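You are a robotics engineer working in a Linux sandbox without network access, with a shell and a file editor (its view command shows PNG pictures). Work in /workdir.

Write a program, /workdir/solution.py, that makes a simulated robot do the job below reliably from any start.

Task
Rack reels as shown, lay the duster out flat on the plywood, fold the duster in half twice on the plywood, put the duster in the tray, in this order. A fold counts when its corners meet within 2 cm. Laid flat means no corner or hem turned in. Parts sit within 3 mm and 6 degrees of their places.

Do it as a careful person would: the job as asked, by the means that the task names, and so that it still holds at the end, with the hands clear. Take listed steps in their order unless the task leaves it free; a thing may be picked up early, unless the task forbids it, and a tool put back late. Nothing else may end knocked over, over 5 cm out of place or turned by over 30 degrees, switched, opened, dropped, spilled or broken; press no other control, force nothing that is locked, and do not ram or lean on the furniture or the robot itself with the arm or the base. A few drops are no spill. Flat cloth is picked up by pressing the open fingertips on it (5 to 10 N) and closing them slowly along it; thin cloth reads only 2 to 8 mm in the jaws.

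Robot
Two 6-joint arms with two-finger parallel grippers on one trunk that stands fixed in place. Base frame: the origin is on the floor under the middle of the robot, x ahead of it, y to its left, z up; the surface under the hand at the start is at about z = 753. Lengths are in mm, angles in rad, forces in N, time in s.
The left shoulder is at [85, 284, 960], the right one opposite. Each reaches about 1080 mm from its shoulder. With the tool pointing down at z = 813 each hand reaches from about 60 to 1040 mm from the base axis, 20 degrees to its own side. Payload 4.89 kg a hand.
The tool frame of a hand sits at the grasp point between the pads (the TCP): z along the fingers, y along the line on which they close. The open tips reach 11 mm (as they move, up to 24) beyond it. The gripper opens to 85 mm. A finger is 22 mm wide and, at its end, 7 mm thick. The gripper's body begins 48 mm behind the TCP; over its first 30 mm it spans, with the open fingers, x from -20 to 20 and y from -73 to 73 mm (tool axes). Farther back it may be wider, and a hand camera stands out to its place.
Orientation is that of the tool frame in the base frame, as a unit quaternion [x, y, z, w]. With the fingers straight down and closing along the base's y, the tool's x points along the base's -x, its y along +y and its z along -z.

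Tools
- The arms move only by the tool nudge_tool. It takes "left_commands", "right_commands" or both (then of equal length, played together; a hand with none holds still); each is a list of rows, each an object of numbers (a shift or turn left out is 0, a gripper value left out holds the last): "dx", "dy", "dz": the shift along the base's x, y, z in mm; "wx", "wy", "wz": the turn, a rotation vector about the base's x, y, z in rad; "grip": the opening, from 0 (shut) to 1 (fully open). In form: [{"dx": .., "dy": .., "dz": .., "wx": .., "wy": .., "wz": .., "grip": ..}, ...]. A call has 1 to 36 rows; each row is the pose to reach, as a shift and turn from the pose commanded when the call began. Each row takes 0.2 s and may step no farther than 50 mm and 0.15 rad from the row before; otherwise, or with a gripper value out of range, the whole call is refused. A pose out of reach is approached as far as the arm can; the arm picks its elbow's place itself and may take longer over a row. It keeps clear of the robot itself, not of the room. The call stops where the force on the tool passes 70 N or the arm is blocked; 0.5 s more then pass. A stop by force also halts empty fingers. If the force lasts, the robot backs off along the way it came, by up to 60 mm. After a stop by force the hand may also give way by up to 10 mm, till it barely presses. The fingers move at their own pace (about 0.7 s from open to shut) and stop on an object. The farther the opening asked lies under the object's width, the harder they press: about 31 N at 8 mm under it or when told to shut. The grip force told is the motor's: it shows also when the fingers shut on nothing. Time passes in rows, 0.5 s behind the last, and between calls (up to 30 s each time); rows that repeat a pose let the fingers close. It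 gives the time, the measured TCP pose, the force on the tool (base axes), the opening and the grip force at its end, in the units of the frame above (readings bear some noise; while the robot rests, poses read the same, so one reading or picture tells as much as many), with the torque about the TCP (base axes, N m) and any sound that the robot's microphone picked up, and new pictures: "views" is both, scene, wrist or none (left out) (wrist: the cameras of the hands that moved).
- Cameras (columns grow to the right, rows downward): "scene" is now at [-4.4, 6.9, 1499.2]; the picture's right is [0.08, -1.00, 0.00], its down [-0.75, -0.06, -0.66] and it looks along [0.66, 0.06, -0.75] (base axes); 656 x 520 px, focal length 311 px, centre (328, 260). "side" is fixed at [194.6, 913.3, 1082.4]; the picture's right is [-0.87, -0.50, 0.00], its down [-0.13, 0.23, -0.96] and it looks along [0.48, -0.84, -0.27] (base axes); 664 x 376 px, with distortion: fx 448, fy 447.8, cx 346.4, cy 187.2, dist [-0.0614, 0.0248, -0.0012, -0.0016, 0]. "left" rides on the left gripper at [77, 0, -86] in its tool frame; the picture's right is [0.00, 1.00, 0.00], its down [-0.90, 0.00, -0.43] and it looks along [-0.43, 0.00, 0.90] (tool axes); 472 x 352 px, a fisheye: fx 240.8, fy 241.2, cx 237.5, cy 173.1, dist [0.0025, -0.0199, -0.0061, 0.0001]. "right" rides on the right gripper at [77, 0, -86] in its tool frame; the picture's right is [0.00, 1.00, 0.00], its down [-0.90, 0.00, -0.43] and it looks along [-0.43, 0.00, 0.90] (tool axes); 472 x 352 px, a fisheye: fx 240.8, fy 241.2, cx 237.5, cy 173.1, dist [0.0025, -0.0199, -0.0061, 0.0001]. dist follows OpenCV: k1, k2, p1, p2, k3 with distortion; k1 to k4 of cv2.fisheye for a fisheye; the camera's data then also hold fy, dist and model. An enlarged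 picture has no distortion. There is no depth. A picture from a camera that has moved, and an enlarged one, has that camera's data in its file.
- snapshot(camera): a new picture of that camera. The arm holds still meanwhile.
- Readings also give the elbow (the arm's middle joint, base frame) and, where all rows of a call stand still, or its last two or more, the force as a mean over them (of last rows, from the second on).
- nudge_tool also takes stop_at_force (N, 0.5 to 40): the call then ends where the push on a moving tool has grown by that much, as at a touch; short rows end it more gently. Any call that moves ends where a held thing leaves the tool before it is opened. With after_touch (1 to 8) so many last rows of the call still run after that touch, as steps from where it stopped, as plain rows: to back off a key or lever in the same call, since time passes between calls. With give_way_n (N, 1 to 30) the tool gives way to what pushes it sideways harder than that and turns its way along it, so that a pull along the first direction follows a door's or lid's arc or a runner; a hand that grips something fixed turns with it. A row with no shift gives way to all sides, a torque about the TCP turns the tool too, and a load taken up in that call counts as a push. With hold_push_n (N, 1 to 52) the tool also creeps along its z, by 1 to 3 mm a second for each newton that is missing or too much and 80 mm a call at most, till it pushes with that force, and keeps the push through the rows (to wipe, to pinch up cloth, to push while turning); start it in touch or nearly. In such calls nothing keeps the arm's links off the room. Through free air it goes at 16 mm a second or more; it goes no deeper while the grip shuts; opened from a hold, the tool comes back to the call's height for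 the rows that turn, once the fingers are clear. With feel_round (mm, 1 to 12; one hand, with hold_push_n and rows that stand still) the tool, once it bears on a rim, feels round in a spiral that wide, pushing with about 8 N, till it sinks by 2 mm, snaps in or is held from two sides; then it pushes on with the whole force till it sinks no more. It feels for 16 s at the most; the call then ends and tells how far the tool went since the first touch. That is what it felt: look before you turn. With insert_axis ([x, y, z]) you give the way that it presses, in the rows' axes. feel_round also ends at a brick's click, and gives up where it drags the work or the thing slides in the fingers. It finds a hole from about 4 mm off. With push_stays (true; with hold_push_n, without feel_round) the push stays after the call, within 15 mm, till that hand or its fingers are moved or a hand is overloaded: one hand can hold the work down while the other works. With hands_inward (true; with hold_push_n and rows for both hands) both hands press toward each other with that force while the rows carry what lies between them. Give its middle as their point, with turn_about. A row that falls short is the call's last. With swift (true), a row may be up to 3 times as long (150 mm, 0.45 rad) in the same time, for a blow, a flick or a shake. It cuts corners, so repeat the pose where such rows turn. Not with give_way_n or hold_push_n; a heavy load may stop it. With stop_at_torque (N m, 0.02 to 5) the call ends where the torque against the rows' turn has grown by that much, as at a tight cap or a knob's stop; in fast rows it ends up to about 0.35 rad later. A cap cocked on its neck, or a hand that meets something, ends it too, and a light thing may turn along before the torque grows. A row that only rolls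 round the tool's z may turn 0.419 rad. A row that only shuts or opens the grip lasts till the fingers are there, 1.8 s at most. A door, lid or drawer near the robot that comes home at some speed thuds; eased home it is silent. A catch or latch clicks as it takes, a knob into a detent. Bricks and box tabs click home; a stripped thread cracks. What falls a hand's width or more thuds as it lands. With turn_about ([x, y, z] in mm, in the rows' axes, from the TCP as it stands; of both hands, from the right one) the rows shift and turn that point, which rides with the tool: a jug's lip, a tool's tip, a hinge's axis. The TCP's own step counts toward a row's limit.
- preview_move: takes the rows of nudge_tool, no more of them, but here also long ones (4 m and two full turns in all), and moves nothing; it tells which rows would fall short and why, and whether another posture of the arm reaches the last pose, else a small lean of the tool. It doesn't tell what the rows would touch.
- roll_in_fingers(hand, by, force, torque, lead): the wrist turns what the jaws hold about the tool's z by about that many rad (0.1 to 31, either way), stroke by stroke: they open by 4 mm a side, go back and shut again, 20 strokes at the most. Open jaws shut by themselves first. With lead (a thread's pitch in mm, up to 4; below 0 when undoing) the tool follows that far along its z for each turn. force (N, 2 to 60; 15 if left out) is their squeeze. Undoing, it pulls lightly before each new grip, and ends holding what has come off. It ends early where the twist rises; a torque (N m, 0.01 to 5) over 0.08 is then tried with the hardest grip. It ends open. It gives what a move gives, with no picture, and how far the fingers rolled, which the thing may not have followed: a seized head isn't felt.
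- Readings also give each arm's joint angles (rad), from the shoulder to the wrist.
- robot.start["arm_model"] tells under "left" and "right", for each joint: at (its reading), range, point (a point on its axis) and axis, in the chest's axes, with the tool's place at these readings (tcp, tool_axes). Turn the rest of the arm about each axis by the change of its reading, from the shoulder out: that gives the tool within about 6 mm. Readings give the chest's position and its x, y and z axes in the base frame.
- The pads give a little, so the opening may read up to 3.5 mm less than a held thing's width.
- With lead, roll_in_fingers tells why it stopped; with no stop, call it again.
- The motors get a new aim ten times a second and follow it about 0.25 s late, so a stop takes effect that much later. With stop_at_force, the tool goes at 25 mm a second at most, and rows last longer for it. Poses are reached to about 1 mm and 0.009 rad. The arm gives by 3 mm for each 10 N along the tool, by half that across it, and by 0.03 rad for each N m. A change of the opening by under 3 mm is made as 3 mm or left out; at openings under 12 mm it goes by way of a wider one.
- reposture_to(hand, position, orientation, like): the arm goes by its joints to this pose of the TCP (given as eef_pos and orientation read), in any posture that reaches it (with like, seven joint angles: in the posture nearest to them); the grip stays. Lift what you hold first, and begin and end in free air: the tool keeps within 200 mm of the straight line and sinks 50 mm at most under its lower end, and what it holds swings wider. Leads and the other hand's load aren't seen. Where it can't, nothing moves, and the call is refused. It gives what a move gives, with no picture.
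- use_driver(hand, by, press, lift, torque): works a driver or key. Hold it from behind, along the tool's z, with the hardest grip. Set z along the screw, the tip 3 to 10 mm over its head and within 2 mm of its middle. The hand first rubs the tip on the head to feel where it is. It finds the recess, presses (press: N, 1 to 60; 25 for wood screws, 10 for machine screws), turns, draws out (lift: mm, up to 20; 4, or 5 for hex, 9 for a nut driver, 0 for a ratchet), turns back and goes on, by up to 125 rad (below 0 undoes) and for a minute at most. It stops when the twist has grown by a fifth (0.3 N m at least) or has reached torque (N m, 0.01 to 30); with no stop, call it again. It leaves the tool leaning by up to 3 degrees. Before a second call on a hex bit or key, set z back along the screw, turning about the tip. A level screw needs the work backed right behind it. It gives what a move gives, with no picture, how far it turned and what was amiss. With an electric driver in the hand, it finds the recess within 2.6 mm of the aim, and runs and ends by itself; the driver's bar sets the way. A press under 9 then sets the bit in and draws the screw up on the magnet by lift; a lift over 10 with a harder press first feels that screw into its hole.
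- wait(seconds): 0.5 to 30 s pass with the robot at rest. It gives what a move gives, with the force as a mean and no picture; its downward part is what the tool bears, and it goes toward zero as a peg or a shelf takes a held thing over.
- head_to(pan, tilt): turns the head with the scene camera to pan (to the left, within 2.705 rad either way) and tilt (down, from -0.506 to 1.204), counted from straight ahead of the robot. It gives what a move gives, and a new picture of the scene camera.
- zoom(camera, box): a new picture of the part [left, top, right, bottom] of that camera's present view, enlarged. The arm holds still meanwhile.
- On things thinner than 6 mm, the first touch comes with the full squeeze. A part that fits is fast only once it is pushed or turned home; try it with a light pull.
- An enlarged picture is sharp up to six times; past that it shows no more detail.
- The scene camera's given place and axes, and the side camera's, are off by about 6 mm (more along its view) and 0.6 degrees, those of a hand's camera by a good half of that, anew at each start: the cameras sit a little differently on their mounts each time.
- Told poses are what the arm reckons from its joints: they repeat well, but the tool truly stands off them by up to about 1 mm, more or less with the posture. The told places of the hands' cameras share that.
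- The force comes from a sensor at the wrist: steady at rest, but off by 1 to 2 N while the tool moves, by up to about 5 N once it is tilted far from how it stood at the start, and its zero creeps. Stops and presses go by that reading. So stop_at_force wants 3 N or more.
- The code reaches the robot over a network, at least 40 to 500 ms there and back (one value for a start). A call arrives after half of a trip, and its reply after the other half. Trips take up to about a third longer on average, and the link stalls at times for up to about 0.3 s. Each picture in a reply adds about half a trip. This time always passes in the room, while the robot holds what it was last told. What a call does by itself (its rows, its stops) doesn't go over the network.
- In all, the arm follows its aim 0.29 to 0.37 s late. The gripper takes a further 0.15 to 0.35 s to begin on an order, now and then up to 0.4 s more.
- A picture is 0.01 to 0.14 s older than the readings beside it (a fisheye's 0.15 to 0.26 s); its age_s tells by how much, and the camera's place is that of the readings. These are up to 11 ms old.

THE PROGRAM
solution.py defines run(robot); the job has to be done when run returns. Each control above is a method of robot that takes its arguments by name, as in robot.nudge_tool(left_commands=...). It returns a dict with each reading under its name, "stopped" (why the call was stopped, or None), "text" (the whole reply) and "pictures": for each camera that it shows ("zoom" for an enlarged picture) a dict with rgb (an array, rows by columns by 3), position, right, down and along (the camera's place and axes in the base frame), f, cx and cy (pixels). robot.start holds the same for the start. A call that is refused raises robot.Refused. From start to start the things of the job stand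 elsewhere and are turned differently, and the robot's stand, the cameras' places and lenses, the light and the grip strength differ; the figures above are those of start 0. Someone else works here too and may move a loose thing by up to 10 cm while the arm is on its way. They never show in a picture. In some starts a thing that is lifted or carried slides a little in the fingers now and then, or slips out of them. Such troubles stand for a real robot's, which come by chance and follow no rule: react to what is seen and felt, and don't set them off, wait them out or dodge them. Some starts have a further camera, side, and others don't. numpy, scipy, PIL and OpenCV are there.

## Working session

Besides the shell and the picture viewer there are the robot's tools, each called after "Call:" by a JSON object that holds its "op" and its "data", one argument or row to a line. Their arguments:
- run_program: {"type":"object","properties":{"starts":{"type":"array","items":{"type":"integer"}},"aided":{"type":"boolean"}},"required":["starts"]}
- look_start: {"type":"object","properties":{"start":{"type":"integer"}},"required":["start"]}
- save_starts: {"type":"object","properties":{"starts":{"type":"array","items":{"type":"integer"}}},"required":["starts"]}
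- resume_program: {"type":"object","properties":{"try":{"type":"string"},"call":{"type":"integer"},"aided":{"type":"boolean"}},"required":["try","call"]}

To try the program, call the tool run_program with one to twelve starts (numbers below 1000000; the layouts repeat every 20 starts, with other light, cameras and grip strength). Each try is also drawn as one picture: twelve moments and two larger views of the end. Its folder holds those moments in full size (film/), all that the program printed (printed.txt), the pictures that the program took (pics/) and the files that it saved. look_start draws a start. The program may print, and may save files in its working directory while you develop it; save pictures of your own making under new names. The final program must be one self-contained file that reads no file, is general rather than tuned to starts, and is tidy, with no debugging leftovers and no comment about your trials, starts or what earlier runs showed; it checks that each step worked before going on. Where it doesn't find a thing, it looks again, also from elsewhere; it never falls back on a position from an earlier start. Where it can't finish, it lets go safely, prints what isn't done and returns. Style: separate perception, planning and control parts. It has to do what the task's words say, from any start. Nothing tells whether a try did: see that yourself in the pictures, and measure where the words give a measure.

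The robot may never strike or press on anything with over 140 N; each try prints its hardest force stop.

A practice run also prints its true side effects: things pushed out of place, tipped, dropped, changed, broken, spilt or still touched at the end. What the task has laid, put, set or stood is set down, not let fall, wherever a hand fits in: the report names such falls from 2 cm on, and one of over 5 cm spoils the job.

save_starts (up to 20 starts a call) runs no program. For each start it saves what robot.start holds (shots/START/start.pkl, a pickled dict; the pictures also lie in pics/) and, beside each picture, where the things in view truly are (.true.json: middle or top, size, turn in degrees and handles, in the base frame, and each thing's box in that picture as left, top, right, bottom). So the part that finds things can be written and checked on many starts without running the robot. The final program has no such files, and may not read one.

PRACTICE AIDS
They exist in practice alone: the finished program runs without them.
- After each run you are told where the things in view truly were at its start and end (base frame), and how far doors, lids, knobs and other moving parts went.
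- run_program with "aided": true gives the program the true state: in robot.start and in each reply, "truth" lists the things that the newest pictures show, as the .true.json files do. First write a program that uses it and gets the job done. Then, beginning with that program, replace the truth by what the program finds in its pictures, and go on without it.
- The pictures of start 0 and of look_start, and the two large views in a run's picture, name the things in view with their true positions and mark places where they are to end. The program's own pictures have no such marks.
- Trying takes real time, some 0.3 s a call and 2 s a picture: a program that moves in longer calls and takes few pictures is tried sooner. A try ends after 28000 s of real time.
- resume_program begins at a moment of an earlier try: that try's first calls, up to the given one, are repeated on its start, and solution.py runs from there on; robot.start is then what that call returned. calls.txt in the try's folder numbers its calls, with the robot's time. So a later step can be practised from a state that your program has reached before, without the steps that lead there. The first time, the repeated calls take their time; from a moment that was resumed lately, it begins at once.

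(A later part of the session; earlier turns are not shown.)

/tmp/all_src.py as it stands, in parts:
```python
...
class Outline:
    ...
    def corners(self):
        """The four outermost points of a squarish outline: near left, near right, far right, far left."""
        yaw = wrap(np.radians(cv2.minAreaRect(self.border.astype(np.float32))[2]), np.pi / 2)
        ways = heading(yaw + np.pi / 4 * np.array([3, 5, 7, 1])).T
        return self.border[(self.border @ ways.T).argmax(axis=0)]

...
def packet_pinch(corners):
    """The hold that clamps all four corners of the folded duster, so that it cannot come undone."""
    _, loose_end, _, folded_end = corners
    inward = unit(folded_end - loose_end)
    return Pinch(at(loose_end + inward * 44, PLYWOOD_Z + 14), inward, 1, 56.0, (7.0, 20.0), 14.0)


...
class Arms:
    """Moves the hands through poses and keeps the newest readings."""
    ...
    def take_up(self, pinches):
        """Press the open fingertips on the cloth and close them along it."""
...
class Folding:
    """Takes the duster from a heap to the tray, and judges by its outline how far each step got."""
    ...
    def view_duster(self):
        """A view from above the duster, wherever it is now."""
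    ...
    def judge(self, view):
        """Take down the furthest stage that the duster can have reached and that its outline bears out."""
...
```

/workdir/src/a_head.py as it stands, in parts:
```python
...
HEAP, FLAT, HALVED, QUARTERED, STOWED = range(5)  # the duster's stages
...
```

```bash
cd /workdir && cat dev/hooks.py dev/sum.py dev/x_obs.py dev/x_cloth.py dev/build.sh dev/mont.py dev/common.py; python3 dev/sum.py 020 | cut -c1-260 | head -120
```

```text
# ---------------- dev hooks ----------------
np.set_printoptions(precision=1, suppress=True, linewidth=220)
_T = {}
_now = [0.0]
def log(*a):
    with open("log.txt", "a") as f: print("[%.1f]" % _now[0], *a, file=f)
def terr(name, p):
    return (np.asarray(p[:2]) - _T[name]["centre"][:2]) if name in _T else None
def perr(colour, p, rack):
    if "reel rack" not in _T: return None
    t = _T["reel rack"]; ax = np.radians(t["yaw"]); ax = rack.axis + wrap(ax - rack.axis, np.pi)
    return p - (np.array(t["centre"][:2]) + heading(ax) * 76 * (1 - colour))
def tcloth():
    t = _T.get("duster")
    return t and (np.array(t["own_corners"]).astype(int).tolist(), t["top_z"], t["lies_open"])
class _Spy:
    def __init__(s, robot):
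        s._r = robot; s.start = robot.start; s.Refused = robot.Refused; s.n = 0; s.note(robot.start)
    def note(s, r):
        for t in r.get("truth") or []: _T[t["name"] + ("_top" if "top" in t else "")] = t
        _now[0] = r.get("time", _now[0])
    def __getattr__(s, k):
        f = getattr(s._r, k)
        def g(**kw):
            r = f(**kw); s.note(r); s.n += 1
            if k == "nudge_tool":
                with open("moves.txt", "a") as o:
                    print(s.n, "[%.1f]" % r["time"], {a: (len(b) if isinstance(b, list) else b) for a, b in kw.items() if a != "views"},
                          *[f"| {h[0]} {np.array(r[h+'_eef_pos'])} F{np.array(r[h+'_force'])} gap {r[h+'_finger_gap']} gf {r[h+'_grip_force']}" for h in ("left", "right") if h + "_commands" in kw],
                          r["text"].split("time:")[0].strip()[:300].replace("\n", " "), file=o)
            if k == "zoom":
                import json
                with open("truths.jsonl", "a") as o: print(json.dumps(dict(n=s.n, truth=r.get("truth"))), file=o)
            return r
        return g
_run = run
def run(robot):
    import traceback
    try: _dev(_Spy(robot))
    except Exception:
        log(traceback.format_exc()); print(traceback.format_exc()[-600:])
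_dev = _run
import sys,glob,re,ast,numpy as np
for d in sorted(glob.glob(f'/workdir/runs/{sys.argv[1]}_start*'),key=lambda d:int(d.split('start')[1])):
    print('==',d.split('/')[-1]); line=''
    for l in open(d+'/log.txt'):
        l=l.rstrip(); w=l.split()
        if len(w)<2: continue
        if w[1]=='TRUE':
            try: C,top,op=ast.literal_eval(l.split(None,3)[3])
            except Exception: continue
            C=np.array(C)[:,:2]; D=np.linalg.norm(C[:,None]-C,axis=2); k=int(w[2]); print(line); line=f'{w[0]} after step {k}: open {op} top {top:.0f}'
            if op<0.7 and k==1: line+=f' miss L {(C[3]-C[0]).tolist()} R {(C[2]-C[1]).tolist()}'
            if k>=2: line+=f' {(C-C[1])[[0,3,2]].tolist()} MAX {D.max():.0f}'
        elif w[1]=='look': line+=' | '+' '.join(w[2:]).split('[[')[0].replace('area ','').replace('sides ','').replace('diag ','')+w[-1][0]
        elif w[1]=='pressed': line+=' | p'+str([round(float(x.split(',')[2])) for x in re.findall(r'array\(\[(.*?)\]',l)])
        elif w[1]=='closed': line+=' g'+str(re.findall(r': ([\d.]+)',l)).replace("'",'')
        elif w[1]=='hanging': line+=' T'+w[5]
        elif w[1] in('TROUBLE','landed','things') or 'Traceback' in l or 'Error' in l or 'GiveUp' in l: line+=' | '+' '.join(w[1:])[:130]
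        elif w[1]=='tray' and w[2]=='again': line+=' | again '+' '.join(w[3:]).split('(')[0]
        elif w[1]=='corners': line+=' c'+str(re.findall(r'\), ([\d.]+)\)',l)[:3]).replace("'",'')
    print(line)
_shots = []
def shot(arms, cam, tag, box=None, flip=False):
    r = arms.robot.zoom(camera=cam, box=box or [80, 0, 395, 235]); im = r["pictures"]["zoom"]["rgb"]
    if flip: im = im[::-1, ::-1]
    k = min(380 / im.shape[1], 300 / im.shape[0]); im = cv2.resize(np.ascontiguousarray(im), None, fx=k, fy=k, interpolation=cv2.INTER_AREA)
    t = np.zeros((300, 380, 3), np.uint8); t[:im.shape[0], :im.shape[1]] = im
    cv2.putText(t, f"{len(_shots)} {tag}", (5, 20), 0, 0.6, (255, 0, 255), 2); _shots.append(t)
    L = _shots + [t * 0] * (-len(_shots) % 5)
    cv2.imwrite("sheet.png", np.vstack([np.hstack(L[i:i + 5]) for i in range(0, len(L), 5)])[..., ::-1])
    if "duster" in _T:
        C = np.array(_T["duster"]["own_corners"]); D = C - C[1]
        log(tag, C[1], D[[0, 3, 2]].astype(int).tolist(), "max %.0f" % max(distance(a, b) for a in C for b in C), "top", _T["duster"]["top_z"], "gap", arms.gap("right"))
def observer(arms, x, y=190):
    arms.move(left=[Pose(np.array([x, y, 870.0]), Rotation.from_rotvec([-0.9, 0, 0]) * facing_down(-np.pi / 2), OPEN)])
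def take(arms, hand, pinch, push):
    opened = pinch.closed_to(pinch.span)
    arms.rise(hand, 860)
    arms.move(step=40, **{hand: [opened.raised_to(880), opened.shifted(UP * 14)]})
    arms.play({hand: [arms.pose(hand)] * 7}, hold_push_n=push)
    off = UP * (arms.pose(hand).position - opened.position)
    arms.play({hand: [p.shifted(off) for p in pinch.closing()]}, hold_push_n=push)
    log("closed", off, arms.gap(hand))
    return off
def _dev(robot):
    arms = Arms(robot)
    arms.travel(left=arms.pose("left"))
    r = Racking(arms); r.survey(); r.calibrate_camera()
    Folding(arms).run()
#!/bin/bash
# build.sh [final | extra.py]
cd /workdir
if [ "$1" = final ]; then cat src/*.py | grep -v '#DEV$' > solution.py
else cat src/*.py dev/hooks.py dev/x_obs.py ${1:+dev/$1} > solution.py; fi
python3 -c "import ast;ast.parse(open('/workdir/solution.py').read())" && wc -l solution.py
"""mont.py out cols tilewidth file[:x0,y0,x1,y1] ..."""
import sys,cv2,numpy as np
def mont(ims,cols,w,out):
    ims=[cv2.resize(i,None,fx=w/i.shape[1],fy=w/i.shape[1],interpolation=cv2.INTER_AREA if i.shape[1]>w else cv2.INTER_CUBIC) for i in ims]
    rows=[]
    for k in range(0,len(ims),cols):
        sub=ims[k:k+cols]; h=max(i.shape[0] for i in sub); r=np.zeros((h,w*cols,3),np.uint8)
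        for j,i in enumerate(sub): r[:i.shape[0],j*w:j*w+min(w,i.shape[1])]=i[:,:w]
        rows.append(r)
    cv2.imwrite(out,np.vstack(rows))
if __name__=='__main__':
    ims=[]
    for a in sys.argv[4:]:
        f,_,c=a.partition(':'); im=cv2.imread(f)
        if c: x0,y0,x1,y1=map(int,c.split(',')); im=im[y0:y1,x0:x1]
        ims.append(im)
    mont(ims,int(sys.argv[2]),int(sys.argv[3]),sys.argv[1])
import json,glob,sys,os,numpy as np,cv2
np.set_printoptions(precision=1,suppress=True,linewidth=200)
def load_src(g):
    src=''.join(open(f).read() for f in sorted(glob.glob('/workdir/src/*.py')))
    open('/tmp/all_src.py','w').write(src)
    exec(compile(src,'/tmp/all_src.py','exec'),g)
def pic(f):
    d=json.load(open(f[:-4]+'.json')); d={k:(np.array(v) if isinstance(v,list) else v) for k,v in d.items()}
    d['rgb']=cv2.imread(f)[...,::-1].copy(); return d
def zooms(run): return sorted(glob.glob(f'/workdir/runs/{run}/pics/*zoom.png'))
== 020_start2
 | things [737.6 57.5] [705.6 89.5] err [ 0.6 -0.5]
[40.8] after step 0: open 0.37 top 806 | 1 0.374 [157.1 229.1 143.4 165.6] [263.7 225.8] F c[0.39, 0.41, 2.17] | p[-1, 0] g[6.5, 5.7] T-0.2,
[72.3] after step 0: open 0.98 top 763 | 1 1.009 [314.7 309.1 300. 306.4] [429.5 440.3] T | p[0, 0] g[4.6, 6.1]
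[94.7] after step 1: open 0.51 top 771 miss L [-3, -6] R [8, -6] | 2 0.511 [309.1 152.4 318.8 152.2] [348.9 348.9] T | p[2] g[8.4]
[114.0] after step 2: open 0.26 top 786 [[2, 9], [3, -3], [8, -6]] MAX 16 | 3 0.241 [151.3 145.2 146.5 150.9] [209.8 210.1] T | p[4] g[8.7] | again [1.5 0.8]  | landed [-0.3 -0.9 0.4] [0.2, 1.3, 2.3]
[151.5] after step 3: open 0.26 top 787 [[-8, -3], [-5, -15], [1, -16]] MAX 16 | 4 0.253 [158.8 151. 146.1 151.7] [213.3 216. ] T
== 020_start6
 | things [ 764.5 -130.5] [ 654.5 -106.5] err [-0.5 3.5]
[41.4] after step 0: open 0.36 top 814 | 1 0.366 [195. 183.1 139.8 166.1] [257.2 220.9] F c[0.94, 1.06, 2.06] | p[0, 0] g[4.4, 4.0] T1.1,
[73.1] after step 0: open 0.88 top 768 | 1 0.915 [319.2 284. 297.9 276.8] [415.6 418. ] F c[1.3, 1.69, 1.78] | p[-3] g[4.4]
[109.5] after step 0: open 0.52 top 795 | 1 0.533 [127.5 245.9 130.2 385. ] [332. 335.2] F c[0.52, 2.56] | p[-3] g[4.8]
[145.5] after step 0: open 0.55 top 791 | 1 0.569 [131.1 251.5 124.4 386. ] [338.2 335.3] F c[0.45, 2.18] | p[-2] g[4.0]
[181.6] after step 0: open 0.53 top 790 | 1 0.541 [230.2 190.6 312.6 231.5] [393.6 269.2] F c[0.32, 0.71, 0.97] | p[0, 1] g[5.6, 5.2] T-0.3,
[214.1] after step 0: open 0.99 top 767 | 1 1.021 [315.4 312.4 299.6 309.7] [440.7 433.9] T | p[0, 1] g[6.4, 6.0]
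[238.8] after step 1: open 0.52 top 769 miss L [-1, 6] R [-7, 2] | 2 0.510 [310.1 153.3 318.9 152.7] [350.2 349.2] T | p[3] g[6.4]
[262.0] after step 2: open 0.26 top 785 [[-4, 0], [-7, 13], [-7, 3]] MAX 15 | 3 0.250 [153.7 150.4 145.2 149.9] [213.2 210.4] T | p[2] g[8.8] | again [ 3. -3.]  | landed [0.2 0.5 1. ] [0.7, 0.4, 2.3]
[300.4] after step 3: open 0.26 top 788 [[-4, 1], [-12, 12], [-6, 8]] MAX 17 | 4 0.260 [154.1 152.8 144.7 152.8] [214.7 212.7] T
== 020_start7
 | things [725.6 0.7] [655.6 -59.3] err [0.6 0.7]
[37.2] after step 0: open 0.36 top 812 | 1 0.361 [216.8 145. 162.1 150.4] [218.2 257. ] F c[0.26, 0.32, 1.63] | p[-1, -1] g[7.3, 4.4] T-0.8,
[65.5] after step 0: open 0.98 top 762 | 1 1.004 [314.8 307.4 295.7 304.7] [432.5 431.9] F c[0.31, 0.37, 1.51] | p[-1, 0] g[4.4, 6.0] T0.0,
[92.0] after step 0: open 0.99 top 762 | 1 1.015 [302.9 312.3 314.5 311.7] [441. 436.8] T | p[-1, 0] g[4.4, 6.5]
[113.8] after step 1: open 0.51 top 774 miss L [5, -11] R [6, 0] | 2 0.500 [307.3 152. 314.8 151.3] [347.8 344.3] T | p[2] g[7.5]
[136.4] after step 2: open 0.26 top 784 [[0, 7], [6, -6], [3, -1]] MAX 14 | 3 0.250 [155.2 147.4 143.1 151.7] [213.1 209.2] T | p[3] g[9.9] | again [-13.9 2.4]  | landed [ 0.4 -0.2 0.4] [0.8, 0.7, 3.2]
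[169.5] after step 3: open 0.26 top 786 [[-14, -1], [-3, -11], [-7, -6]] MAX 15 | 4 0.262 [151.2 152.7 147.9 153.9] [214.7 213.6] T
== 020_start11
 | things [746.6 -48.3] [706.6 -60.3] err [ 1.6 -0.3]
[37.5] after step 0: open 0.39 top 805 | 1 0.390 [229. 142.7 162.1 170.4] [225.4 266.7] F c[0.42, 0.46, 1.91] | p[0, 0] g[6.3, 6.3] T0.6,
[66.1] after step 0: open 0.92 top 778 | 1 0.939 [316.4 293.1 299.4 285.4] [425.5 419.1] F c[0.5, 0.65, 1.38] | p[0] g[5.3]
[101.6] after step 0: open 0.41 top 804 | 1 0.427 [219.3 266.9 133.6 257.8] [381.3 213.2] F c[0.76, 1.06, 3.33] | p[9, 6] g[7.6, 6.3] | TROUBLE a move was cut short: stopped in row 15 (right hand): the held thing left the tool; the commanded pose is now the me
[138.8] after step 0: open 0.27 top 799 | 1 0.281 [268.8 124.6 233.9 33.8] [248.4 270.1] F c[1.67, 2.34, 2.56] | p[7] g[6.9]
[174.1] after step 0: open 0.38 top 790 | 1 0.388 [274.2 97.1 256.3 158.8] [341.1 235. ] F c[1.87, 2.25, 2.39] | p[4] g[4.3]
[205.9] after step 0: open 0.39 top 797 | 1 0.409 [274.7 98.2 272.1 155.7] [326.9 270.3] F c[0.64, 0.69, 0.82] | p[0, 4] g[5.9, 5.3] | TROUBLE the left hand did not reach its place
[243.9] after step 0: open 0.4 top 794 | 1 0.417 [386.2 45.7 367.8 14.2] [368.3 387.3] F c[0.92, 1.23, 1.24] | p[0, 2] g[7.6, 5.6] | TROUBLE a move was cut short: stopped in row 17 (left hand): the held thing left the tool; the commanded pose is now the measur
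[280.4] after step 0: open 0.32 top 799 | 1 0.328 [ 12. 336. 60.4 321.2] [340.6 318.7] F c[1.2, 1.92, 2.67] | p[5] g[7.3]
[315.8] after step 0: open 0.41 top 799 | 1 0.416 [341.8 36.9 288.5 217.3] [368.7 282.7] F c[1.62, 2.0, 2.78] | p[6] g[5.9]
[353.2] after step 0: open 0.39 top 792 | 1 0.398 [147.2 237.3 113.8 245. ] [229.5 311.1] F c[1.12, 2.12, 2.15] | p[7] g[8.2]
[386.0] after step 0: open 0.47 top 785 | 1 0.485 [139.9 244.5 268.5 237.7] [359.1 245.6] F c[0.5, 1.38, 2.29] | p[5] g[5.0]
[422.3] after step 0: open 0.32 top 794 | 1 0.312 [358.6 26.9 328.3 107. ] [369. 325.4] F c[0.69, 1.08, 1.38] | p[0] g[5.3]
[454.2] after step 0: open 0.46 top 793 | 1 0.469 [132.8 251.1 176.1 270.7] [235.4 357.4] F c[0.81, 2.23, 2.42] | p[8] g[0.0] | TROUBLE the fingers did not take up the cloth as planned
[473.5] after step 0: open 0.46 top 793 | 1 0.469 [129.4 249.6 175.2 271.4] [235.3 354.9] F c[0.71, 2.16, 2.37] | p[6] g[4.3]
[504.6] after step 0: open 0.55 top 795 | 1 0.570 [151.2 278.1 111.6 331.3] [353. 306.7] F c[0.6, 4.22] | p[6] g[4.3]
[536.9] after step 0: open 0.54 top 799 | 1 0.547 [205. 309.2 34.1 381.8] [403.8 303.8] F c[0.49, 2.32, 2.36] | p[7] g[0.0] | TROUBLE the fingers did not take up the cloth as planned
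[560.6] after step 0: open 0.54 top 799 | 1 0.542 [205. 306.1 35. 380.4] [403.7 299.6] F c[0.71, 2.18, 3.27] | p[6] g[4.0]
[592.4] after step 0: open 0.54 top 787 | 1 0.556 [294.5 149.2 367.1 102.7] [393. 306.8] F c[1.15, 3.72] | p[4] g[5.0]
[624.0] after step 0: open 0.64 top 788 | 1 0.653 [240. 311.9 118.7 306.7] [393.7 302. ] F c[0.55, 1.22, 2.75] | p[7] g[0.0] | TROUBLE the fingers did not take up the cloth as planned
[643.8] after step 0: open 0.64 top 787 | 1 0.651 [241. 309.7 242.1 176.3] [393.2 260.5] F c[0.67, 1.14, 2.65] | p[5] g[5.0]
[680.0] after step 0: open 0.47 top 805 | 1 0.469 [129.5 321.6 47.7 381.4] [391.1 327.2] F | Traceback (most recent call last): | GiveUp("the duster did not take the shape asked for") | the duster did not take the shape asked for
== 020_start12
 | things [626.6 -59.3] [ 554.6 -109.3] err [-0.4 0.7]
[38.6] after step 0: open 0.37 top 807 | 1 0.384 [161.2 222.9 170.2 138.5] [253.8 228.7] F c[0.4, 0.5, 1.8] | p[-1, 1] g[4.4, 5.4] T-0.1,
[68.4] after step 0: open 0.97 top 768 | 1 0.997 [315.4 313.1 299.4 299.8] [431.7 436.2] T | p[0, 2] g[5.4, 5.1] | TROUBLE the left hand did not reach its place
[90.5] after step 1: open 0.51 top 767 miss L [-4, -2] R [-1, 0] | 2 0.506 [315.2 151.1 314.2 150.6] [348.6 349.4] T | p[3] g[8.2]
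[112.6] after step 2: open 0.26 top 784 [[4, 8], [3, -7], [-2, 0]] MAX 15 | 3 0.247 [157.4 146.3 144.9 149.6] [213.2 209.6] T | p[2] g[33.3] | TROUBLE the fingers did not take up the cloth as planned
[135.0] after step 3: open 0.26 top 783 [[0, 6], [2, -9], [-2, -1]] MAX 15 | 4 0.248 [156.7 145.8 145.4 150.2] [213.2 209.6] T | 3 0.248 [156.7 145.8 145.4 150.2] [213.2 209.6] T | p[2] g[34.0] | TROUBLE the fingers did not take up the cloth as planned
[155.1] after step 3: open 0.26 top 782 [[-1, 6], [2, -8], [-3, -1]] MAX 14 | 4 0.248 [156.9 145.4 145.7 149.9] [213.3 209.4] T | 3 0.248 [156.9 145.4 145.7 149.9] [213.3 209.4] T | p[2] g[37.1] | TROUBLE the fingers did not take up the cloth as planned
[175.4] after step 3: open 0.26 top 782 [[-2, 6], [1, -8], [-3, -1]] MAX 14 | 4 0.248 [157.8 145.6 146.1 149.4] [213.1 210.2] T | 3 0.248 [157.8 145.6 146.1 149.4] [213.1 210.2] T | p[1] g[37.7] | TROUBLE the fingers did not take up the cloth as planned
[195.7] after step 3: open 0.26 top 782 [[-1, 6], [2, -8], [-2, -1]] MAX 14 | 4 0.248 [157.2 147. 144.5 150.1] [213.4 209.8] T | 3 0.248 [157.2 147. 144.5 150.1] [213.4 209.8] T | p[2] g[37.1] | TROUBLE the fingers did not take up the cloth as planned
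[216.0] after step 3: open 0.26 top 782 [[-2, 6], [1, -9], [-2, -1]] MAX 15 | 4 0.249 [156.9 146.7 145.5 150.3] [213.2 210.4] T | 3 0.249 [156.9 146.7 145.5 150.3] [213.2 210.4] T | p[1] g[42.2] | TROUBLE the fingers did not take up the cloth as planned
[234.8] after step 3: open 0.27 top 781 [[-2, 6], [1, -8], [-2, -1]] MAX 14 | 4 0.250 [156.7 146.9 146.1 150.3] [213.1 211. ] T | 3 0.250 [156.7 146.9 146.1 150.3] [213.1 211. ] T | p[2] g[45.6] | TROUBLE the fingers did not take up the cloth as planned
[253.5] after step 3: open 0.26 top 781 [[-2, 7], [2, -7], [-1, 0]] MAX 15 | 4 0.250 [157.2 147.7 145.4 150.4] [213.1 211.6] T | 3 0.250 [157.2 147.7 145.4 150.4] [213.1 211.6] T | p[2] g[43.2] | TROUBLE the fingers did not take up the cloth as planned
[272.2] after step 3: open 0.26 top 781 [[-2, 7], [2, -8], [-1, -1]] MAX 16 | 4 0.250 [157.3 147. 146.9 149.9] [213.2 211.7] T | 3 0.250 [157.3 147. 146.9 149.9] [213.2 211.7] T | p[2] g[49.0] | TROUBLE the fingers did not take up the cloth as planned
[291.4] after step 3: open 0.26 top 781 [[-2, 8], [1, -7], [-2, 0]] MAX 15 | 4 0.251 [156.7 148.8 145.1 150.9] [213.5 211.7] T | 3 0.251 [156.7 148.8 145.1 150.9] [213.5 211.7] T | p[2] g[52.4] | TROUBLE the fingers did not take up the cloth as planned
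[310.8] after step 3: open 0.26 top 781 [[-2, 8], [1, -7], [-2, 0]] MAX 15 | 4 0.250 [157.1 147.2 145.4 151.1] [213.5 211.2] T | 3 0.250 [157.1 147.2 145.4 151.1] [213.5 211.2] T | p[2] g[52.4] | TROUBLE the fingers did not take up the cloth as planned
[329.8] after step 3: open 0.26 top 781 [[-1, 7], [2, -8], [-1, -1]] MAX 15 | 4 0.251 [157.6 148. 144.9 151.9] [214. 211.7] T | 3 0.251 [157.6 148. 144.9 151.9] [214. 211.7] T | p[2] g[52.7] | TROUBLE the fingers did not take up the cloth as planned
[348.8] after step 3: open 0.26 top 781 [[-1, 7], [2, -8], [-1, -1]] MAX 15 | 4 0.251 [157.5 147.9 145. 151.9] [214. 211.7] T | 3 0.251 [157.5 147.9 145. 151.9] [214. 211.7] T | p[2] g[52.4] | TROUBLE the fingers did not take up the cloth as planned
[367.8] after step 3: open 0.26 top 781 [[-2, 7], [2, -8], [-1, 0]] MAX 16 | 4 0.250 [157.4 148.5 144.9 150.5] [213.9 211. ] T | 3 0.250 [157.4 148.5 144.9 150.5] [213.9 211. ] T | p[2] g[52.4] | TROUBLE the fingers did not take up the cloth as planned
[386.9] after step 3: open 0.26 top 781 [[-2, 7], [2, -8], [-1, 0]] MAX 16 | 4 0.250 [157.1 146.4 146. 150.9] [213.4 211. ] T | 3 0.250 [157.1 146.4 146. 150.9] [213.4 211. ] T | p[3] g[52.4] | TROUBLE the fingers did not take up the cloth as planned
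[405.9] after step 3: open 0.26 top 781 [[-2, 7], [2, -8], [-1, 0]] MAX 16 | 4 0.251 [157.5 148.7 144.7 151.3] [214. 211.7] T | 3 0.251 [157.5 148.7 144.7 151.3] [214. 211.7] T | p[2] g[52.7] | TROUBLE the fingers did not take up the cloth as planned
[425.0] after step 3: open 0.26 top 781 [[-2, 8], [2, -7], [-1, 0]] MAX 16 | 4 0.251 [156.7 149.8 145. 151.8] [214.4 211.9] T | 3 0.251 [156.7 149.8 145. 151.8] [214.4 211.9] T | p[6] g[52.4] | TROUBLE the fingers did not take up the cloth as planned
[443.9] after step 3: open 0.26 top 781 [[-2, 8], [2, -7], [-1, 0]] MAX 16 | 4 0.251 [156.9 148.4 144.6 150.9] [213.4 211.2] T | 3 0.251 [156.9 148.4 144.6 150.9] [213.4 211.2] T | Traceback (most recent call last): | GiveUp("the duster did not take the shape 
== 020_start15
 | things [705.9 11.8] [703.9 -10.2] err [-1.1 -0.2]
[38.3] after step 0: open 0.33 top 810 | 1 0.328 [126.8 208.8 141.9 159.3] [247.3 203.8] F c[0.34, 0.77, 3.52] | p[0, 0] g[5.5, 3.9] T-0.4,
[68.7] after step 0: open 0.89 top 782 | 1 0.914 [315.6 285.5 302.6 279.3] [419.8 417.5] F c[0.3, 0.95, 1.3] | p[0, 0] g[3.9, 3.9] T0.1,
[100.1] after step 0: open 0.98 top 763 | 1 1.013 [314.6 311.4 299.2 311.9] [440.8 433.7] T | p[0, 0] g[3.9, 5.5]
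[121.4] after step 1: open 0.51 top 771 miss L [0, -8] R [3, -4] | 2 0.508 [314.9 147.7 315. 150.5] [347.7 349.3] T | p[2] g[7.0]
[142.7] after step 2: open 0.26 top 786 [[4, 2], [7, -10], [2, -4]] MAX 12 | 3 0.256 [156.3 148.9 147.2 151.1] [216.1 210.5] T | p[3] g[9.0] | again [1.1 0.7]  | landed [-0.2 -0.5 0.3] [0.6, 0.8, 2.6]
[178.1] after step 3: open 0.26 top 783 [[-2, -2], [5, -13], [1, -9]] MAX 14 | 4 0.261 [161.2 151.9 143.9 153.5] [216. 215.3] T
== 020_start16
 | things [640.6 -69. ] [ 606.6 -111. ] err [ 1.6 -1. ]
[38.3] after step 0: open 0.35 top 809 | 1 0.350 [181.2 182.1 206.6 95.5] [254.6 213. ] F c[0.41, 0.45, 2.66] | p[0, 0] g[4.3, 4.3] T0.4,
[67.1] after step 0: open 0.92 top 774 | 1 0.958 [318.5 310.3 298.7 284.2] [426.4 429.8] F c[0.41, 1.18, 1.79] | p[0] g[4.3]
[103.2] after step 0: open 0.41 top 786 | 1 0.423 [195. 295. 13.2 362.6] [372.9 290.6] F c[0.48, 1.63, 2.16] | p[2] g[8.1]
[137.9] after step 0: open 0.31 top 804 | 1 0.309 [138.8 314.1 36.5 223.6] [240.8 311.5] F c[1.99, 2.18, 2.39] | p[6] g[6.5]
[175.6] after step 0: open 0.32 top 806 | 1 0.320 [241. 48. 247.1 185.1] [270.1 252. ] F c[0.49, 1.84] | p[6] g[8.9]
[208.2] after step 0: open 0.4 top 788 | 1 0.403 [143.1 275.5 40.5 327.8] [323.4 297.1] F c[1.08, 1.99, 4.96] | p[0] g[4.9]
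[240.1] after step 0: open 0.41 top 803 | 1 0.429 [397.2 17. 397.9 57.5] [393.5 404. ] F c[0.82, 1.45, 1.64] | p[-3] g[3.5]
[277.7] after step 0: open 0.31 top 795 | 1 0.315 [137.5 334.7 15.4 338.1] [346.5 332.2] F c[1.28, 1.88] | p[10] g[9.2]
[312.0] after step 0: open 0.24 top 811 | 1 0.244 [151.2 119.7 103.1 165.7] [194.5 182.2] F c[1.84, 2.54, 4.88] | p[0] g[3.5]
[348.3] after step 0: open 0.42 top 785 | 1 0.428 [307.3 26.5 315.5 179.9] [310.7 327. ] F c[0.54, 0.91, 1.37] | p[2] g[6.8]
[385.9] after step 0: open 0.31 top 817 | 1 0.314 [154.4 151. 234.1 118.8] [246.9 218.2] F c[0.51, 0.7, 1.62] | p[-2] g[4.3]
[422.0] after step 0: open 0.44 top 794 | 1 0.451 [325. 39.3 379. 85. ] [351.5 359.6] F c[0.61, 0.87, 1.11] | p[0, 3] g[4.3, 6.8] T0.3,
[450.1] after step 0: open 0.37 top 800 | 1 0.369 [289.4 265.3 143.3 171.7] [296.8 286.3] F c[0.66, 3.33, 3.94] | p[0] g[4.9]
[478.8] after step 0: open 0.43 top 797 | 1 0.437 [367. 95.9 347.3 40.9] [346.3 378.4] F c[0.53, 2.25, 3.05] | p[-1] g[5.9]
[512.6] after step 0: open 0.6 top 790 | 1 0.608 [166. 261.9 203.6 305.3] [282.1 385.6] F c[0.47, 0.96, 2.43] | p[-1] g[7.3]
[551.0] after step 0: open 0.47 top 797 | 1 0.482 [181.3 306.3 55.8 306.3] [326.2 318.5] F c[0.56, 1.69] | p[2] g[6.5]
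[581.8] after step 0: open 0.38 top 799 | 1 0.387 [116.9 247.3 78.3 271. ] [307.1 241.9] F c[0.82, 2.48, 2.58] | p[-3] g[6.5]
[615.0] after step 0: open 0.4 top 790 | 1 0.403 [260.1 130.9 218. 184.3] [353.9 194.9] F c[2.73, 3.21] | p[5] g[10.5]
[649.6] after step 0: open 0.33 top 830 | 1 0.341 [164.4 198.7 206.8 146.9] [299.2 195.3] F c[1.21, 1.43, 1.72] | p[6] g[8.1]
[688.0] after step 0: open 0.38 top 795 | 1 0.391 [249.6 89.6 248. 164. ] [310.6 236.8] F c[1.31, 1.36, 1.76] | p[6] g[7.3]
[725.0] after step 0: open 0.34 top 791 | 1 0.347 [210.2 134.9 204.2 167.6] [284.7 223.7] F | Traceback (most recent call last): | GiveUp("the duster did not take the shape asked for") | the duster did not take the shape asked for
== 020_start19
 | things [728.8 69.8] [652.8 41.8] err [-2.2 1.8]
[37.1] after step 0: open 0.33 top 812 | 1 0.332 [157.2 190.8 141.3 161.8] [256.6 200.2] F c[0.32, 0.72, 1.19] | p[0, 0] g[5.2, 5.9] T-0.1,
[67.1] after step 0: open 0.95 top 773 | 1 0.976 [313.8 306.6 288.8 299.6] [424.7 429.6] F c[0.38, 0.5, 1.34] | p[0, 0] g[5.2, 5.2] T0.1,
[95.1] after step 0: open 0.99 top 762 | 1 1.018 [301.9 314.6 315.7 311.1] [440.2 438.8] T | p[-1, 0] g[4.1, 5.5]
[117.9] after step 1: open 0.5 top 775 miss L [5, -8] R [-2, 3] | 2 0.504 [304.8 152.2 318.2 150.1] [348.1 344.2] T | p[1] g[7.8]
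[135.3] after step 2: open 0.26 top 787 [[-3, 13], [2, -3], [-3, 2]] MAX 17 | 3 0.249 [156. 146. 145.7 149.4] [211.7 210.3] T | p[1] g[9.2] | again [0.5 0.7]  | landed [-0.7 -0.2 0.6] [0.0, 0.0, 1.7]
[169.5] after step 3: open 0.26 top 784 [[-6, 7], [1, -8], [-1, -1]] MAX 17 | 4 0.270 [161.6 153.6 149.2 152. ] [218.1 217.6] T
```

```bash
cd /workdir && cat src/b_camera.py; ls runs/020_start12 runs/020_start12/pics | head -80; tail -30 runs/020_start12/moves.txt | cut -c1-300
```

```text
# ======================================================================================
# Perception: cameras
# ======================================================================================

class View:
    """A picture with its camera. `mend` is a shift and a turn of the camera, in its own axes."""

    def __init__(self, picture, mend=np.zeros(6)):
        self.picture = picture
        self.rgb = picture["rgb"]
        told = np.column_stack([picture["right"], picture["down"], picture["along"]])
        self.position = np.asarray(picture["position"], float) + told @ mend[:3]
        self.axes = told @ Rotation.from_rotvec(mend[3:]).as_matrix()
        self.focal = np.array([picture["f"], picture.get("fy", picture["f"])])
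        self.centre = np.array([picture["cx"], picture["cy"]])
        self.fisheye = picture["dist"] if picture.get("model") == "fisheye" else None

    def project(self, points):
        local = (np.asarray(points, float) - self.position) @ self.axes
        if self.fisheye is None:
            return local[..., :2] / np.maximum(local[..., 2:], 1e-3) * self.focal + self.centre
        off_axis = np.maximum(np.linalg.norm(local[..., :2], axis=-1, keepdims=True), 1e-9)
        angle = np.minimum(np.arctan2(off_axis, local[..., 2:]), 1.4)
        bent = angle * (1 + sum(k * angle ** (2 * i + 2) for i, k in enumerate(self.fisheye)))
        return local[..., :2] / off_axis * bent * self.focal + self.centre

    def on_plane(self, pixels, point, normal=UP):
        """Where the rays through these pixels of an undistorted picture meet a plane."""
        flat = (np.asarray(pixels, float) - self.centre) / self.focal
        rays = np.concatenate([flat, np.ones_like(flat[..., :1])], axis=-1) @ self.axes.T
        reach = ((point - self.position) @ normal) / (rays @ normal)
        return self.position + rays * reach[..., None]

    def sample(self, points):
        """The colours at a 2-D array of points; black where the picture does not reach."""
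        pixels = (self.project(points) - 0.5).astype(np.float32)
        return cv2.remap(self.rgb.astype(np.float32), pixels, None, cv2.INTER_LINEAR)


class PlanView:
    """A view redrawn as seen from straight above, true to scale at height z."""

    def __init__(self, view, centre, half, z, cell=1.0):
        self.corner = np.asarray(centre[:2], float) + half
        self.cell = cell
        count = int(2 * half / cell) + 1
        places = self.place(np.stack(np.meshgrid(np.arange(count), np.arange(count)), axis=-1))
        self.rgb = view.sample(np.dstack([places, np.full((count, count), z)]))
        self.seen = self.rgb.max(axis=2) > 0

    def place(self, cells):
        return self.corner - np.asarray(cells, float)[..., ::-1] * self.cell

    def cells(self, places):
        return (self.corner - np.asarray(places, float)[..., :2])[..., ::-1] / self.cell

    def read(self, image, places):
        cells = self.cells(places)
        return ndimage.map_coordinates(image, [cells[..., 1], cells[..., 0]], order=1)

    def ring_mean(self, image, inner, outer):
        """The mean of the image over a ring round each cell."""
        reach = int(np.ceil(outer / self.cell)) + 1
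        radius = np.hypot(*np.mgrid[-reach:reach + 1, -reach:reach + 1]) * self.cell
        kernel = np.clip(np.minimum(radius - inner, outer - radius) / self.cell + 0.5, 0, 1)
        return cv2.filter2D(image, -1, (kernel / kernel.sum()).astype(np.float32))

    def peaks(self, score, least, apart):
        """The places of the score's local maxima, best first."""
        size = int(2 * apart / self.cell) + 1
        rows, columns = np.nonzero((score >= ndimage.maximum_filter(score, size)) & (score > least))
        order = np.argsort(-score[rows, columns])
        return self.place(np.column_stack([columns, rows])[order])


def calibrate(sightings):
    """The mend of a hand camera that makes its sightings of the same circles agree.

    Each sighting is (view, name of the circle, the circle as it was found, its true radius).
    """
    places = {name: circle.centre[:2] for _, name, circle, _ in sightings}
    cross = np.array([[1, 0, 0], [0, 1, 0], [-1, 0, 0], [0, -1, 0]])
    marks = [view.project(circle.centre + cross * circle.radius) for view, _, circle, _ in sightings]
    spread = np.array([4.0, 4.0, 8.0, 0.007, 0.007, 0.007])

    def misses(values):
        found = dict(zip(places, values[6:].reshape(-1, 2)))
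        mended = {view: View(view.picture, values[:6] * spread) for view in {s[0] for s in sightings}}
        errors = [values[:6]]
        for (view, name, circle, radius), pixels in zip(sightings, marks):
            points = mended[view].on_plane(pixels, circle.centre)[:, :2]
            middle = points.mean(axis=0)
            size = np.linalg.norm(points - middle, axis=1).mean()
            errors += [(middle - found[name]) / 0.6, [(size - radius) / 0.25]]
        return np.concatenate(errors)

    first = np.concatenate([np.zeros(6), *places.values()])
    return refine(misses, first, np.ones(len(first)), 1.0, "soft_l1")[0][:6] * spread


runs/020_start12:
calls.txt
film
film.png
log.txt
moves.txt
pics
printed.txt
solution.py
truths.jsonl

runs/020_start12/pics:
000_left.json
000_left.png
000_right.json
000_right.png
000_scene.json
000_scene.png
000_side.json
000_side.png
003_zoom.json
003_zoom.png
006_zoom.json
006_zoom.png
008_zoom.json
008_zoom.png
011_zoom.json
011_zoom.png
013_zoom.json
013_zoom.png
016_scene.json
016_scene.png
018_zoom.json
018_zoom.png
021_zoom.json
021_zoom.png
035_zoom.json
035_zoom.png
046_zoom.json
046_zoom.png
049_zoom.json
049_zoom.png
061_zoom.json
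061_zoom.png
063_scene.json
063_scene.png
065_zoom.json
065_zoom.png
074_zoom.json
074_zoom.png
076_zoom.json
076_zoom.png
085_zoom.json
085_zoom.png
088_zoom.json
088_zoom.png
096_zoom.json
096_zoom.png
099_zoom.json
099_zoom.png
107_zoom.json
107_zoom.png
110_zoom.json
110_zoom.png
118_zoom.json
118_zoom.png
120_zoom.json
120_zoom.png
128_zoom.json
128_zoom.png
130_zoom.json
130_zoom.png
138_zoom.json
138_zoom.png
141_zoom.json
141_zoom.png
148_zoom.json
148_zoom.png
151_zoom.json
151_zoom.png
162 [363.0] {'left_commands': 1, 'right_commands': 1} | l [ 450.3  480.  1079.6] F[ 0.  -0.6 -0.1] gap 84.7 gf 0.1 | r [ 367.4 -293.9  781.3] F[0.8 0.2 2.1] gap 52.4 gf 0.8 
163 [367.8] {'left_commands': 20, 'right_commands': 20} | l [ 401.7 -225.8 1094.3] F[ 0.2  0.  -0.4] gap 84.7 gf 0.0 | r [ 449.8 -479.4 1079. ] F[ 0.  -0.3  0.2] gap 85.3 gf 0.1 
165 [373.0] {'left_commands': 18, 'right_commands': 18} | l [ 450.6  479.9 1079.9] F[ 0.1  0.  -0.3] gap 84.7 gf 0.1 | r [ 452.4 -450.2 1064.5] F[ 0.1 -0.5  0.3] gap 85.3 gf 0.1 
167 [375.5] {'left_commands': 7, 'right_commands': 7} | l [ 449.9  480.2 1079.9] F[ 0.1 -0.3 -0.3] gap 84.7 gf 0.0 | r [ 364.9 -295.1  894.8] F[ 0.3 -0.6  0.1] gap 56.4 gf 0.0 
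168 [377.1] {'right_commands': 4} | r [ 365.2 -294.9  793.3] F[0.2 0.  0.5] gap 56.4 gf 0.0 
169 [379.4] {'right_commands': 7, 'hold_push_n': 7} | r [ 367.2 -292.9  781.2] F[ 0.  -0.3  1.1] gap 56.4 gf 0.7 
170 [381.1] {'right_commands': 13, 'hold_push_n': 7} | r [ 367.3 -292.7  781.1] F[0.5 0.1 2.4] gap 52.4 gf 1.1 
171 [382.1] {'left_commands': 1, 'right_commands': 1} | l [ 449.9  480.2 1079.9] F[-0.3  0.  -0.4] gap 84.7 gf 0.0 | r [ 367.3 -292.7  781.1] F[0.7 0.1 2. ] gap 52.4 gf 0.5 
172 [386.9] {'left_commands': 20, 'right_commands': 20} | l [ 401.5 -227.3 1094. ] F[ 0.2  0.3 -0.5] gap 84.7 gf 0.0 | r [ 450.1 -480.8 1079.9] F[ 0.1 -0.1  0.3] gap 85.3 gf 0.0 
174 [392.1] {'left_commands': 18, 'right_commands': 18} | l [ 449.5  480.2 1080.2] F[ 0.1 -0.5 -0.5] gap 84.7 gf 0.0 | r [ 451.6 -449.8 1063.6] F[ 0.  -0.8  0.7] gap 85.3 gf 0.2 
176 [394.6] {'left_commands': 7, 'right_commands': 7} | l [ 451.3  480.2 1080.2] F[ 0.2 -0.1 -0.1] gap 84.7 gf 0.0 | r [ 365.3 -294.9  895. ] F[ 0.6 -0.2 -0.1] gap 56.4 gf 0.0 
177 [396.2] {'right_commands': 4} | r [ 365.8 -294.3  793.5] F[ 0.1 -0.5  0.2] gap 56.4 gf 0.1 
178 [398.4] {'right_commands': 7, 'hold_push_n': 7} | r [ 367.7 -292.3  781.8] F[0.  0.2 1.2] gap 56.4 gf 0.2 
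179 [400.1] {'right_commands': 13, 'hold_push_n': 7} | r [ 367.7 -292.3  781.3] F[0.8 0.3 2.8] gap 52.4 gf 0.7 
180 [401.1] {'left_commands': 1, 'right_commands': 1} | l [ 451.2  480.3 1080.2] F[-0.2 -0.5 -0.1] gap 84.7 gf 0.0 | r [ 367.7 -292.3  781.3] F[0.7 0.2 2.9] gap 52.4 gf 0.3 
181 [405.9] {'left_commands': 20, 'right_commands': 20} | l [ 401.4 -225.8 1093.5] F[-0.1 -0.3 -0.2] gap 84.7 gf 0.0 | r [ 449.7 -480.5 1079.6] F[-0.3 -0.2 -0.2] gap 85.3 gf 0.0 
183 [411.1] {'left_commands': 18, 'right_commands': 18} | l [ 450.3  479.4 1079.9] F[ 0.1 -0.5 -0.4] gap 84.7 gf 0.1 | r [ 452.7 -450.2 1064. ] F[ 0.1 -0.7  0.6] gap 85.3 gf 0.1 
185 [413.6] {'left_commands': 7, 'right_commands': 7} | l [ 449.9  480.4 1080.9] F[ 0.4 -0.5  0.1] gap 84.7 gf 0.1 | r [ 364.2 -294.8  894.8] F[ 0.4 -0.5  0.7] gap 56.4 gf 0.1 
186 [415.2] {'right_commands': 4} | r [ 365.  -294.8  793.4] F[ 0.3 -0.1  0.5] gap 56.4 gf 0.0 
187 [417.5] {'right_commands': 7, 'hold_push_n': 7} | r [ 367.8 -292.   780.8] F[-0.6 -0.5  2.3] gap 56.4 gf 0.3 
188 [419.2] {'right_commands': 13, 'hold_push_n': 7} | r [ 366.8 -293.   781. ] F[-0.4  0.   5. ] gap 52.7 gf 1.4 
189 [420.2] {'left_commands': 1, 'right_commands': 1} | l [ 450.   480.4 1080.8] F[ 0.2  0.2 -0.4] gap 84.7 gf 0.1 | r [ 366.8 -293.   781. ] F[-0.2  0.3  5.1] gap 52.7 gf 0.9 
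190 [425.0] {'left_commands': 20, 'right_commands': 20} | l [ 402.4 -226.3 1093.8] F[ 0.3 -0.1 -0.2] gap 84.7 gf 0.0 | r [ 450.  -479.6 1078.8] F[ 0.  -0.6  0.1] gap 85.3 gf 0.1 
192 [430.2] {'left_commands': 18, 'right_commands': 18} | l [ 450.1  479.8 1080. ] F[ 0.1 -0.3 -0.2] gap 84.7 gf 0.1 | r [ 451.9 -450.7 1064.7] F[ 0.3 -0.6  0.4] gap 85.3 gf 0.0 
194 [432.8] {'left_commands': 8, 'right_commands': 8} | l [ 450.1  479.7 1080.1] F[-0.2 -0.4 -0.2] gap 84.7 gf 0.1 | r [ 363.3 -295.6  894.7] F[ 0.7 -0.1  0. ] gap 56.4 gf 0.1 
195 [434.4] {'right_commands': 4} | r [ 363.3 -295.8  793.1] F[ 0.3 -0.2  0.4] gap 56.4 gf 0.0 
196 [436.3] {'right_commands': 7, 'hold_push_n': 7} | r [ 364.6 -293.9  785. ] F[ 0.3 -0.2  0.6] gap 56.4 gf 0.1 
197 [438.0] {'right_commands': 13, 'hold_push_n': 7} | r [ 364.7 -293.8  785. ] F[0.4 0.2 0.5] gap 52.4 gf 0.2 
198 [439.0] {'left_commands': 1, 'right_commands': 1} | l [ 450.1  479.7 1080.1] F[ 0.  -0.4 -0.3] gap 84.7 gf 0.0 | r [ 364.7 -293.8  785. ] F[0.6 0.2 0.6] gap 52.4 gf 0.0 
199 [443.9] {'left_commands': 20, 'right_commands': 20} | l [ 401.2 -226.6 1093.9] F[ 0.  -0.5 -0.3] gap 84.7 gf 0.1 | r [ 450.  -479.8 1079.9] F[ 0.6 -0.2  0. ] gap 85.3 gf 0.1 
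```

```bash
cd /workdir && grep -n -E '^(3[6-9]|4[0-5]|6[6-9]|7[0-3]) ' runs/020_start12/moves.txt | cut -c1-420; sed -n 66,73p runs/020_start12/calls.txt | cut -c1-600; ls runs/020_start12/film
```

```text
26:37 [94.8] {'left_commands': 14, 'right_commands': 14} | l [ 449.1  479.7 1079.3] F[-0.2 -0.1  0.2] gap 84.7 gf 0.0 | r [454.3  24.8 894.6] F[-0.1 -0.8  0.9] gap 38.4 gf 0.1 
27:38 [96.5] {'right_commands': 4} | r [455.2  24.2 792.1] F[ 0.1 -0.1  1.1] gap 38.4 gf 0.1 
28:39 [98.7] {'right_commands': 7, 'hold_push_n': 7} | r [455.2  22.3 780.8] F[0.2 0.  1.1] gap 38.4 gf 0.2 
29:40 [101.3] {'right_commands': 9, 'hold_push_n': 7} | r [454.7  18.3 778.8] F[-0.1  1.3  5.7] gap 8.2 gf 35.0 
30:41 [105.3] {'right_commands': 16} | r [ 448.5 -259.8  796.5] F[ 0.   0.2 -0.1] gap 6.5 gf 30.5 
31:42 [106.7] {'right_commands': 1} | r [ 448.7 -259.7  796.6] F[ 0.2  0.  -0.6] gap 27.5 gf 0.1 
32:43 [107.9] {'right_commands': 2} | r [ 447.4 -301.   831.1] F[-0.3 -0.2 -1.4] gap 27.5 gf 0.1 
33:44 [112.6] {'left_commands': 19, 'right_commands': 19} | l [ 425.3 -202.4 1094. ] F[-0.1  0.3  0.4] gap 84.7 gf 0.1 | r [ 450.5 -480.4 1079.9] F[ 0.7 -0.4 -0.1] gap 85.3 gf 0.0 
49:66 [160.3] {'left_commands': 18, 'right_commands': 18} | l [ 449.8  479.  1080.6] F[0.1 0.  0. ] gap 84.7 gf 0.0 | r [ 453.3 -450.  1064. ] F[ 0.2 -0.4  0.5] gap 85.3 gf 0.0 
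50:68 [162.8] {'left_commands': 7, 'right_commands': 7} | l [ 449.9  479.9 1079.3] F[ 0.1 -0.2  0. ] gap 84.7 gf 0.1 | r [ 383.5 -277.2  895.2] F[ 0.5 -0.3  0. ] gap 56.1 gf 0.1 
51:69 [164.4] {'right_commands': 4} | r [ 383.3 -277.4  792.9] F[ 0.3 -0.2  0.7] gap 56.1 gf 0.1 
52:70 [166.6] {'right_commands': 7, 'hold_push_n': 7} | r [ 385.6 -274.8  780.7] F[-0.1 -0.9  2.2] gap 56.1 gf 0.3 
53:71 [168.4] {'right_commands': 13, 'hold_push_n': 7} | r [ 387.8 -274.1  783.1] F[-0.5 -2.2  7.6] gap 37.1 gf 1.1 
54:72 [170.6] {'left_commands': 1, 'right_commands': 1} | l [ 450.8  479.9 1079.6] F[ 0.4  0.2 -0.2] gap 84.7 gf 0.1 | r [ 387.6 -274.2  783.4] F[ 0.2 -0.2  0.6] gap 40.1 gf 0.0 
55:73 [175.4] {'left_commands': 20, 'right_commands': 20} | l [ 418.3 -207.7 1093.8] F[0. 0. 0.] gap 84.7 gf 0.2 | r [ 450.2 -479.3 1078. ] F[0.  0.  0.4] gap 84.7 gf 0.1 
66 160.3 s nudge_tool
67 160.4 s zoom
68 162.8 s nudge_tool
69 164.4 s nudge_tool
70 166.6 s nudge_tool
71 168.4 s nudge_tool
72 170.6 s nudge_tool
73 175.4 s nudge_tool
00_0s.png
01_35s.png
02_51s.png
03_74s.png
04_96s.png
05_126s.png
06_150s.png
07_191s.png
08_242s.png
09_311s.png
10_368s.png
11_444s.png
```

```bash
cd /workdir && sed -n 19,26p runs/020_start12/moves.txt | cut -c1-330; cat > dev/x_t.py <<'E'
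def _dev(robot):
    arms = Arms(robot)
    print(robot.start["text"][:100])
    C = np.array([[505.,-140],[360,-298],[510,-295],[505,-145]])
    f = Folding(arms); f.board = np.array([555., -110]); f.place = np.array([430., -225]); f.stage = QUARTERED
    f.judge(f.view_duster())
    pinch = packet_pinch(f.outline.corners())
    try: arms.take_up({"right": pinch})
    except Trouble: pass
    print(arms.reading["text"])
    print({k: v for k, v in arms.reading.items() if k not in ("text", "truth", "pictures")})
E
dev/build.sh x_t.py; grep -n -E '^4[3-9]|^5[0-3]' runs/020_start12/calls.txt
```

```text
28 [74.0] {'left_commands': 4, 'right_commands': 4} | l [677.5   3.2 792.7] F[0.  0.1 0.2] gap 37.7 gf 0.1 | r [ 678.9 -256.2  793.6] F[ 0.5 -0.6  0.6] gap 38.1 gf 0.0 
29 [76.2] {'left_commands': 7, 'right_commands': 7, 'hold_push_n': 7} | l [677.8   3.  778.2] F[-1.1  1.4  9.2] gap 38.1 gf 2.3 | r [ 678.  -256.2  781.1] F[ 0.1 -0.6  1.1] gap 38.1 gf 0.0 
30 [79.0] {'left_commands': 10, 'right_commands': 10, 'hold_push_n': 7} | l [663.    3.6 780. ] F[1.1 0.9 7.6] gap 5.4 gf 7.1 | r [ 663.7 -255.9  780.7] F[2.6 0.7 6.3] gap 5.1 gf 9.0 
31 [82.9] {'left_commands': 16, 'right_commands': 16} | l [411.4   5.4 803.4] F[-0.3  0.8 -0.2] gap 5.1 gf 6.3 | r [ 402.5 -261.   815.3] F[ 0.8 -0.2  0.4] gap 4.8 gf 8.3 
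32 [84.3] {'left_commands': 1, 'right_commands': 1} | l [411.3   5.5 803.3] F[-0.4  0.9  0.3] gap 40.5 gf 0.0 | r [ 402.5 -261.   815.3] F[ 0.6 -0.1  0.8] gap 40.1 gf 0.1 
33 [88.3] {'left_commands': 16, 'right_commands': 16} | l [ 500.5 -127.1 1093.7] F[-0.1 -0.1  0.5] gap 84.7 gf 0.0 | r [ 450.4 -480.2 1080.2] F[0.3 0.2 0.1] gap 85.3 gf 0.1 
35 [90.5] {'left_commands': 5, 'right_commands': 5} | l [ 426.7 -125.2 1094. ] F[-0.4  0.   0.1] gap 84.7 gf 0.0 | r [ 450.3 -480.1 1080.2] F[0.4 0.1 0.5] gap 85.3 gf 0.2 
37 [94.8] {'left_commands': 14, 'right_commands': 14} | l [ 449.1  479.7 1079.3] F[-0.2 -0.1  0.2] gap 84.7 gf 0.0 | r [454.3  24.8 894.6] F[-0.1 -0.8  0.9] gap 38.4 gf 0.1 
1350 solution.py
43:43 107.9 s nudge_tool
44:44 112.6 s nudge_tool
45:45 112.7 s zoom
46:46 117.2 s nudge_tool
47:47 118.3 s head_to
48:48 120.1 s nudge_tool
49:49 120.2 s zoom
50:50 122.7 s nudge_tool
51:51 124.3 s nudge_tool
52:52 126.5 s nudge_tool
53:53 128.5 s nudge_tool
```

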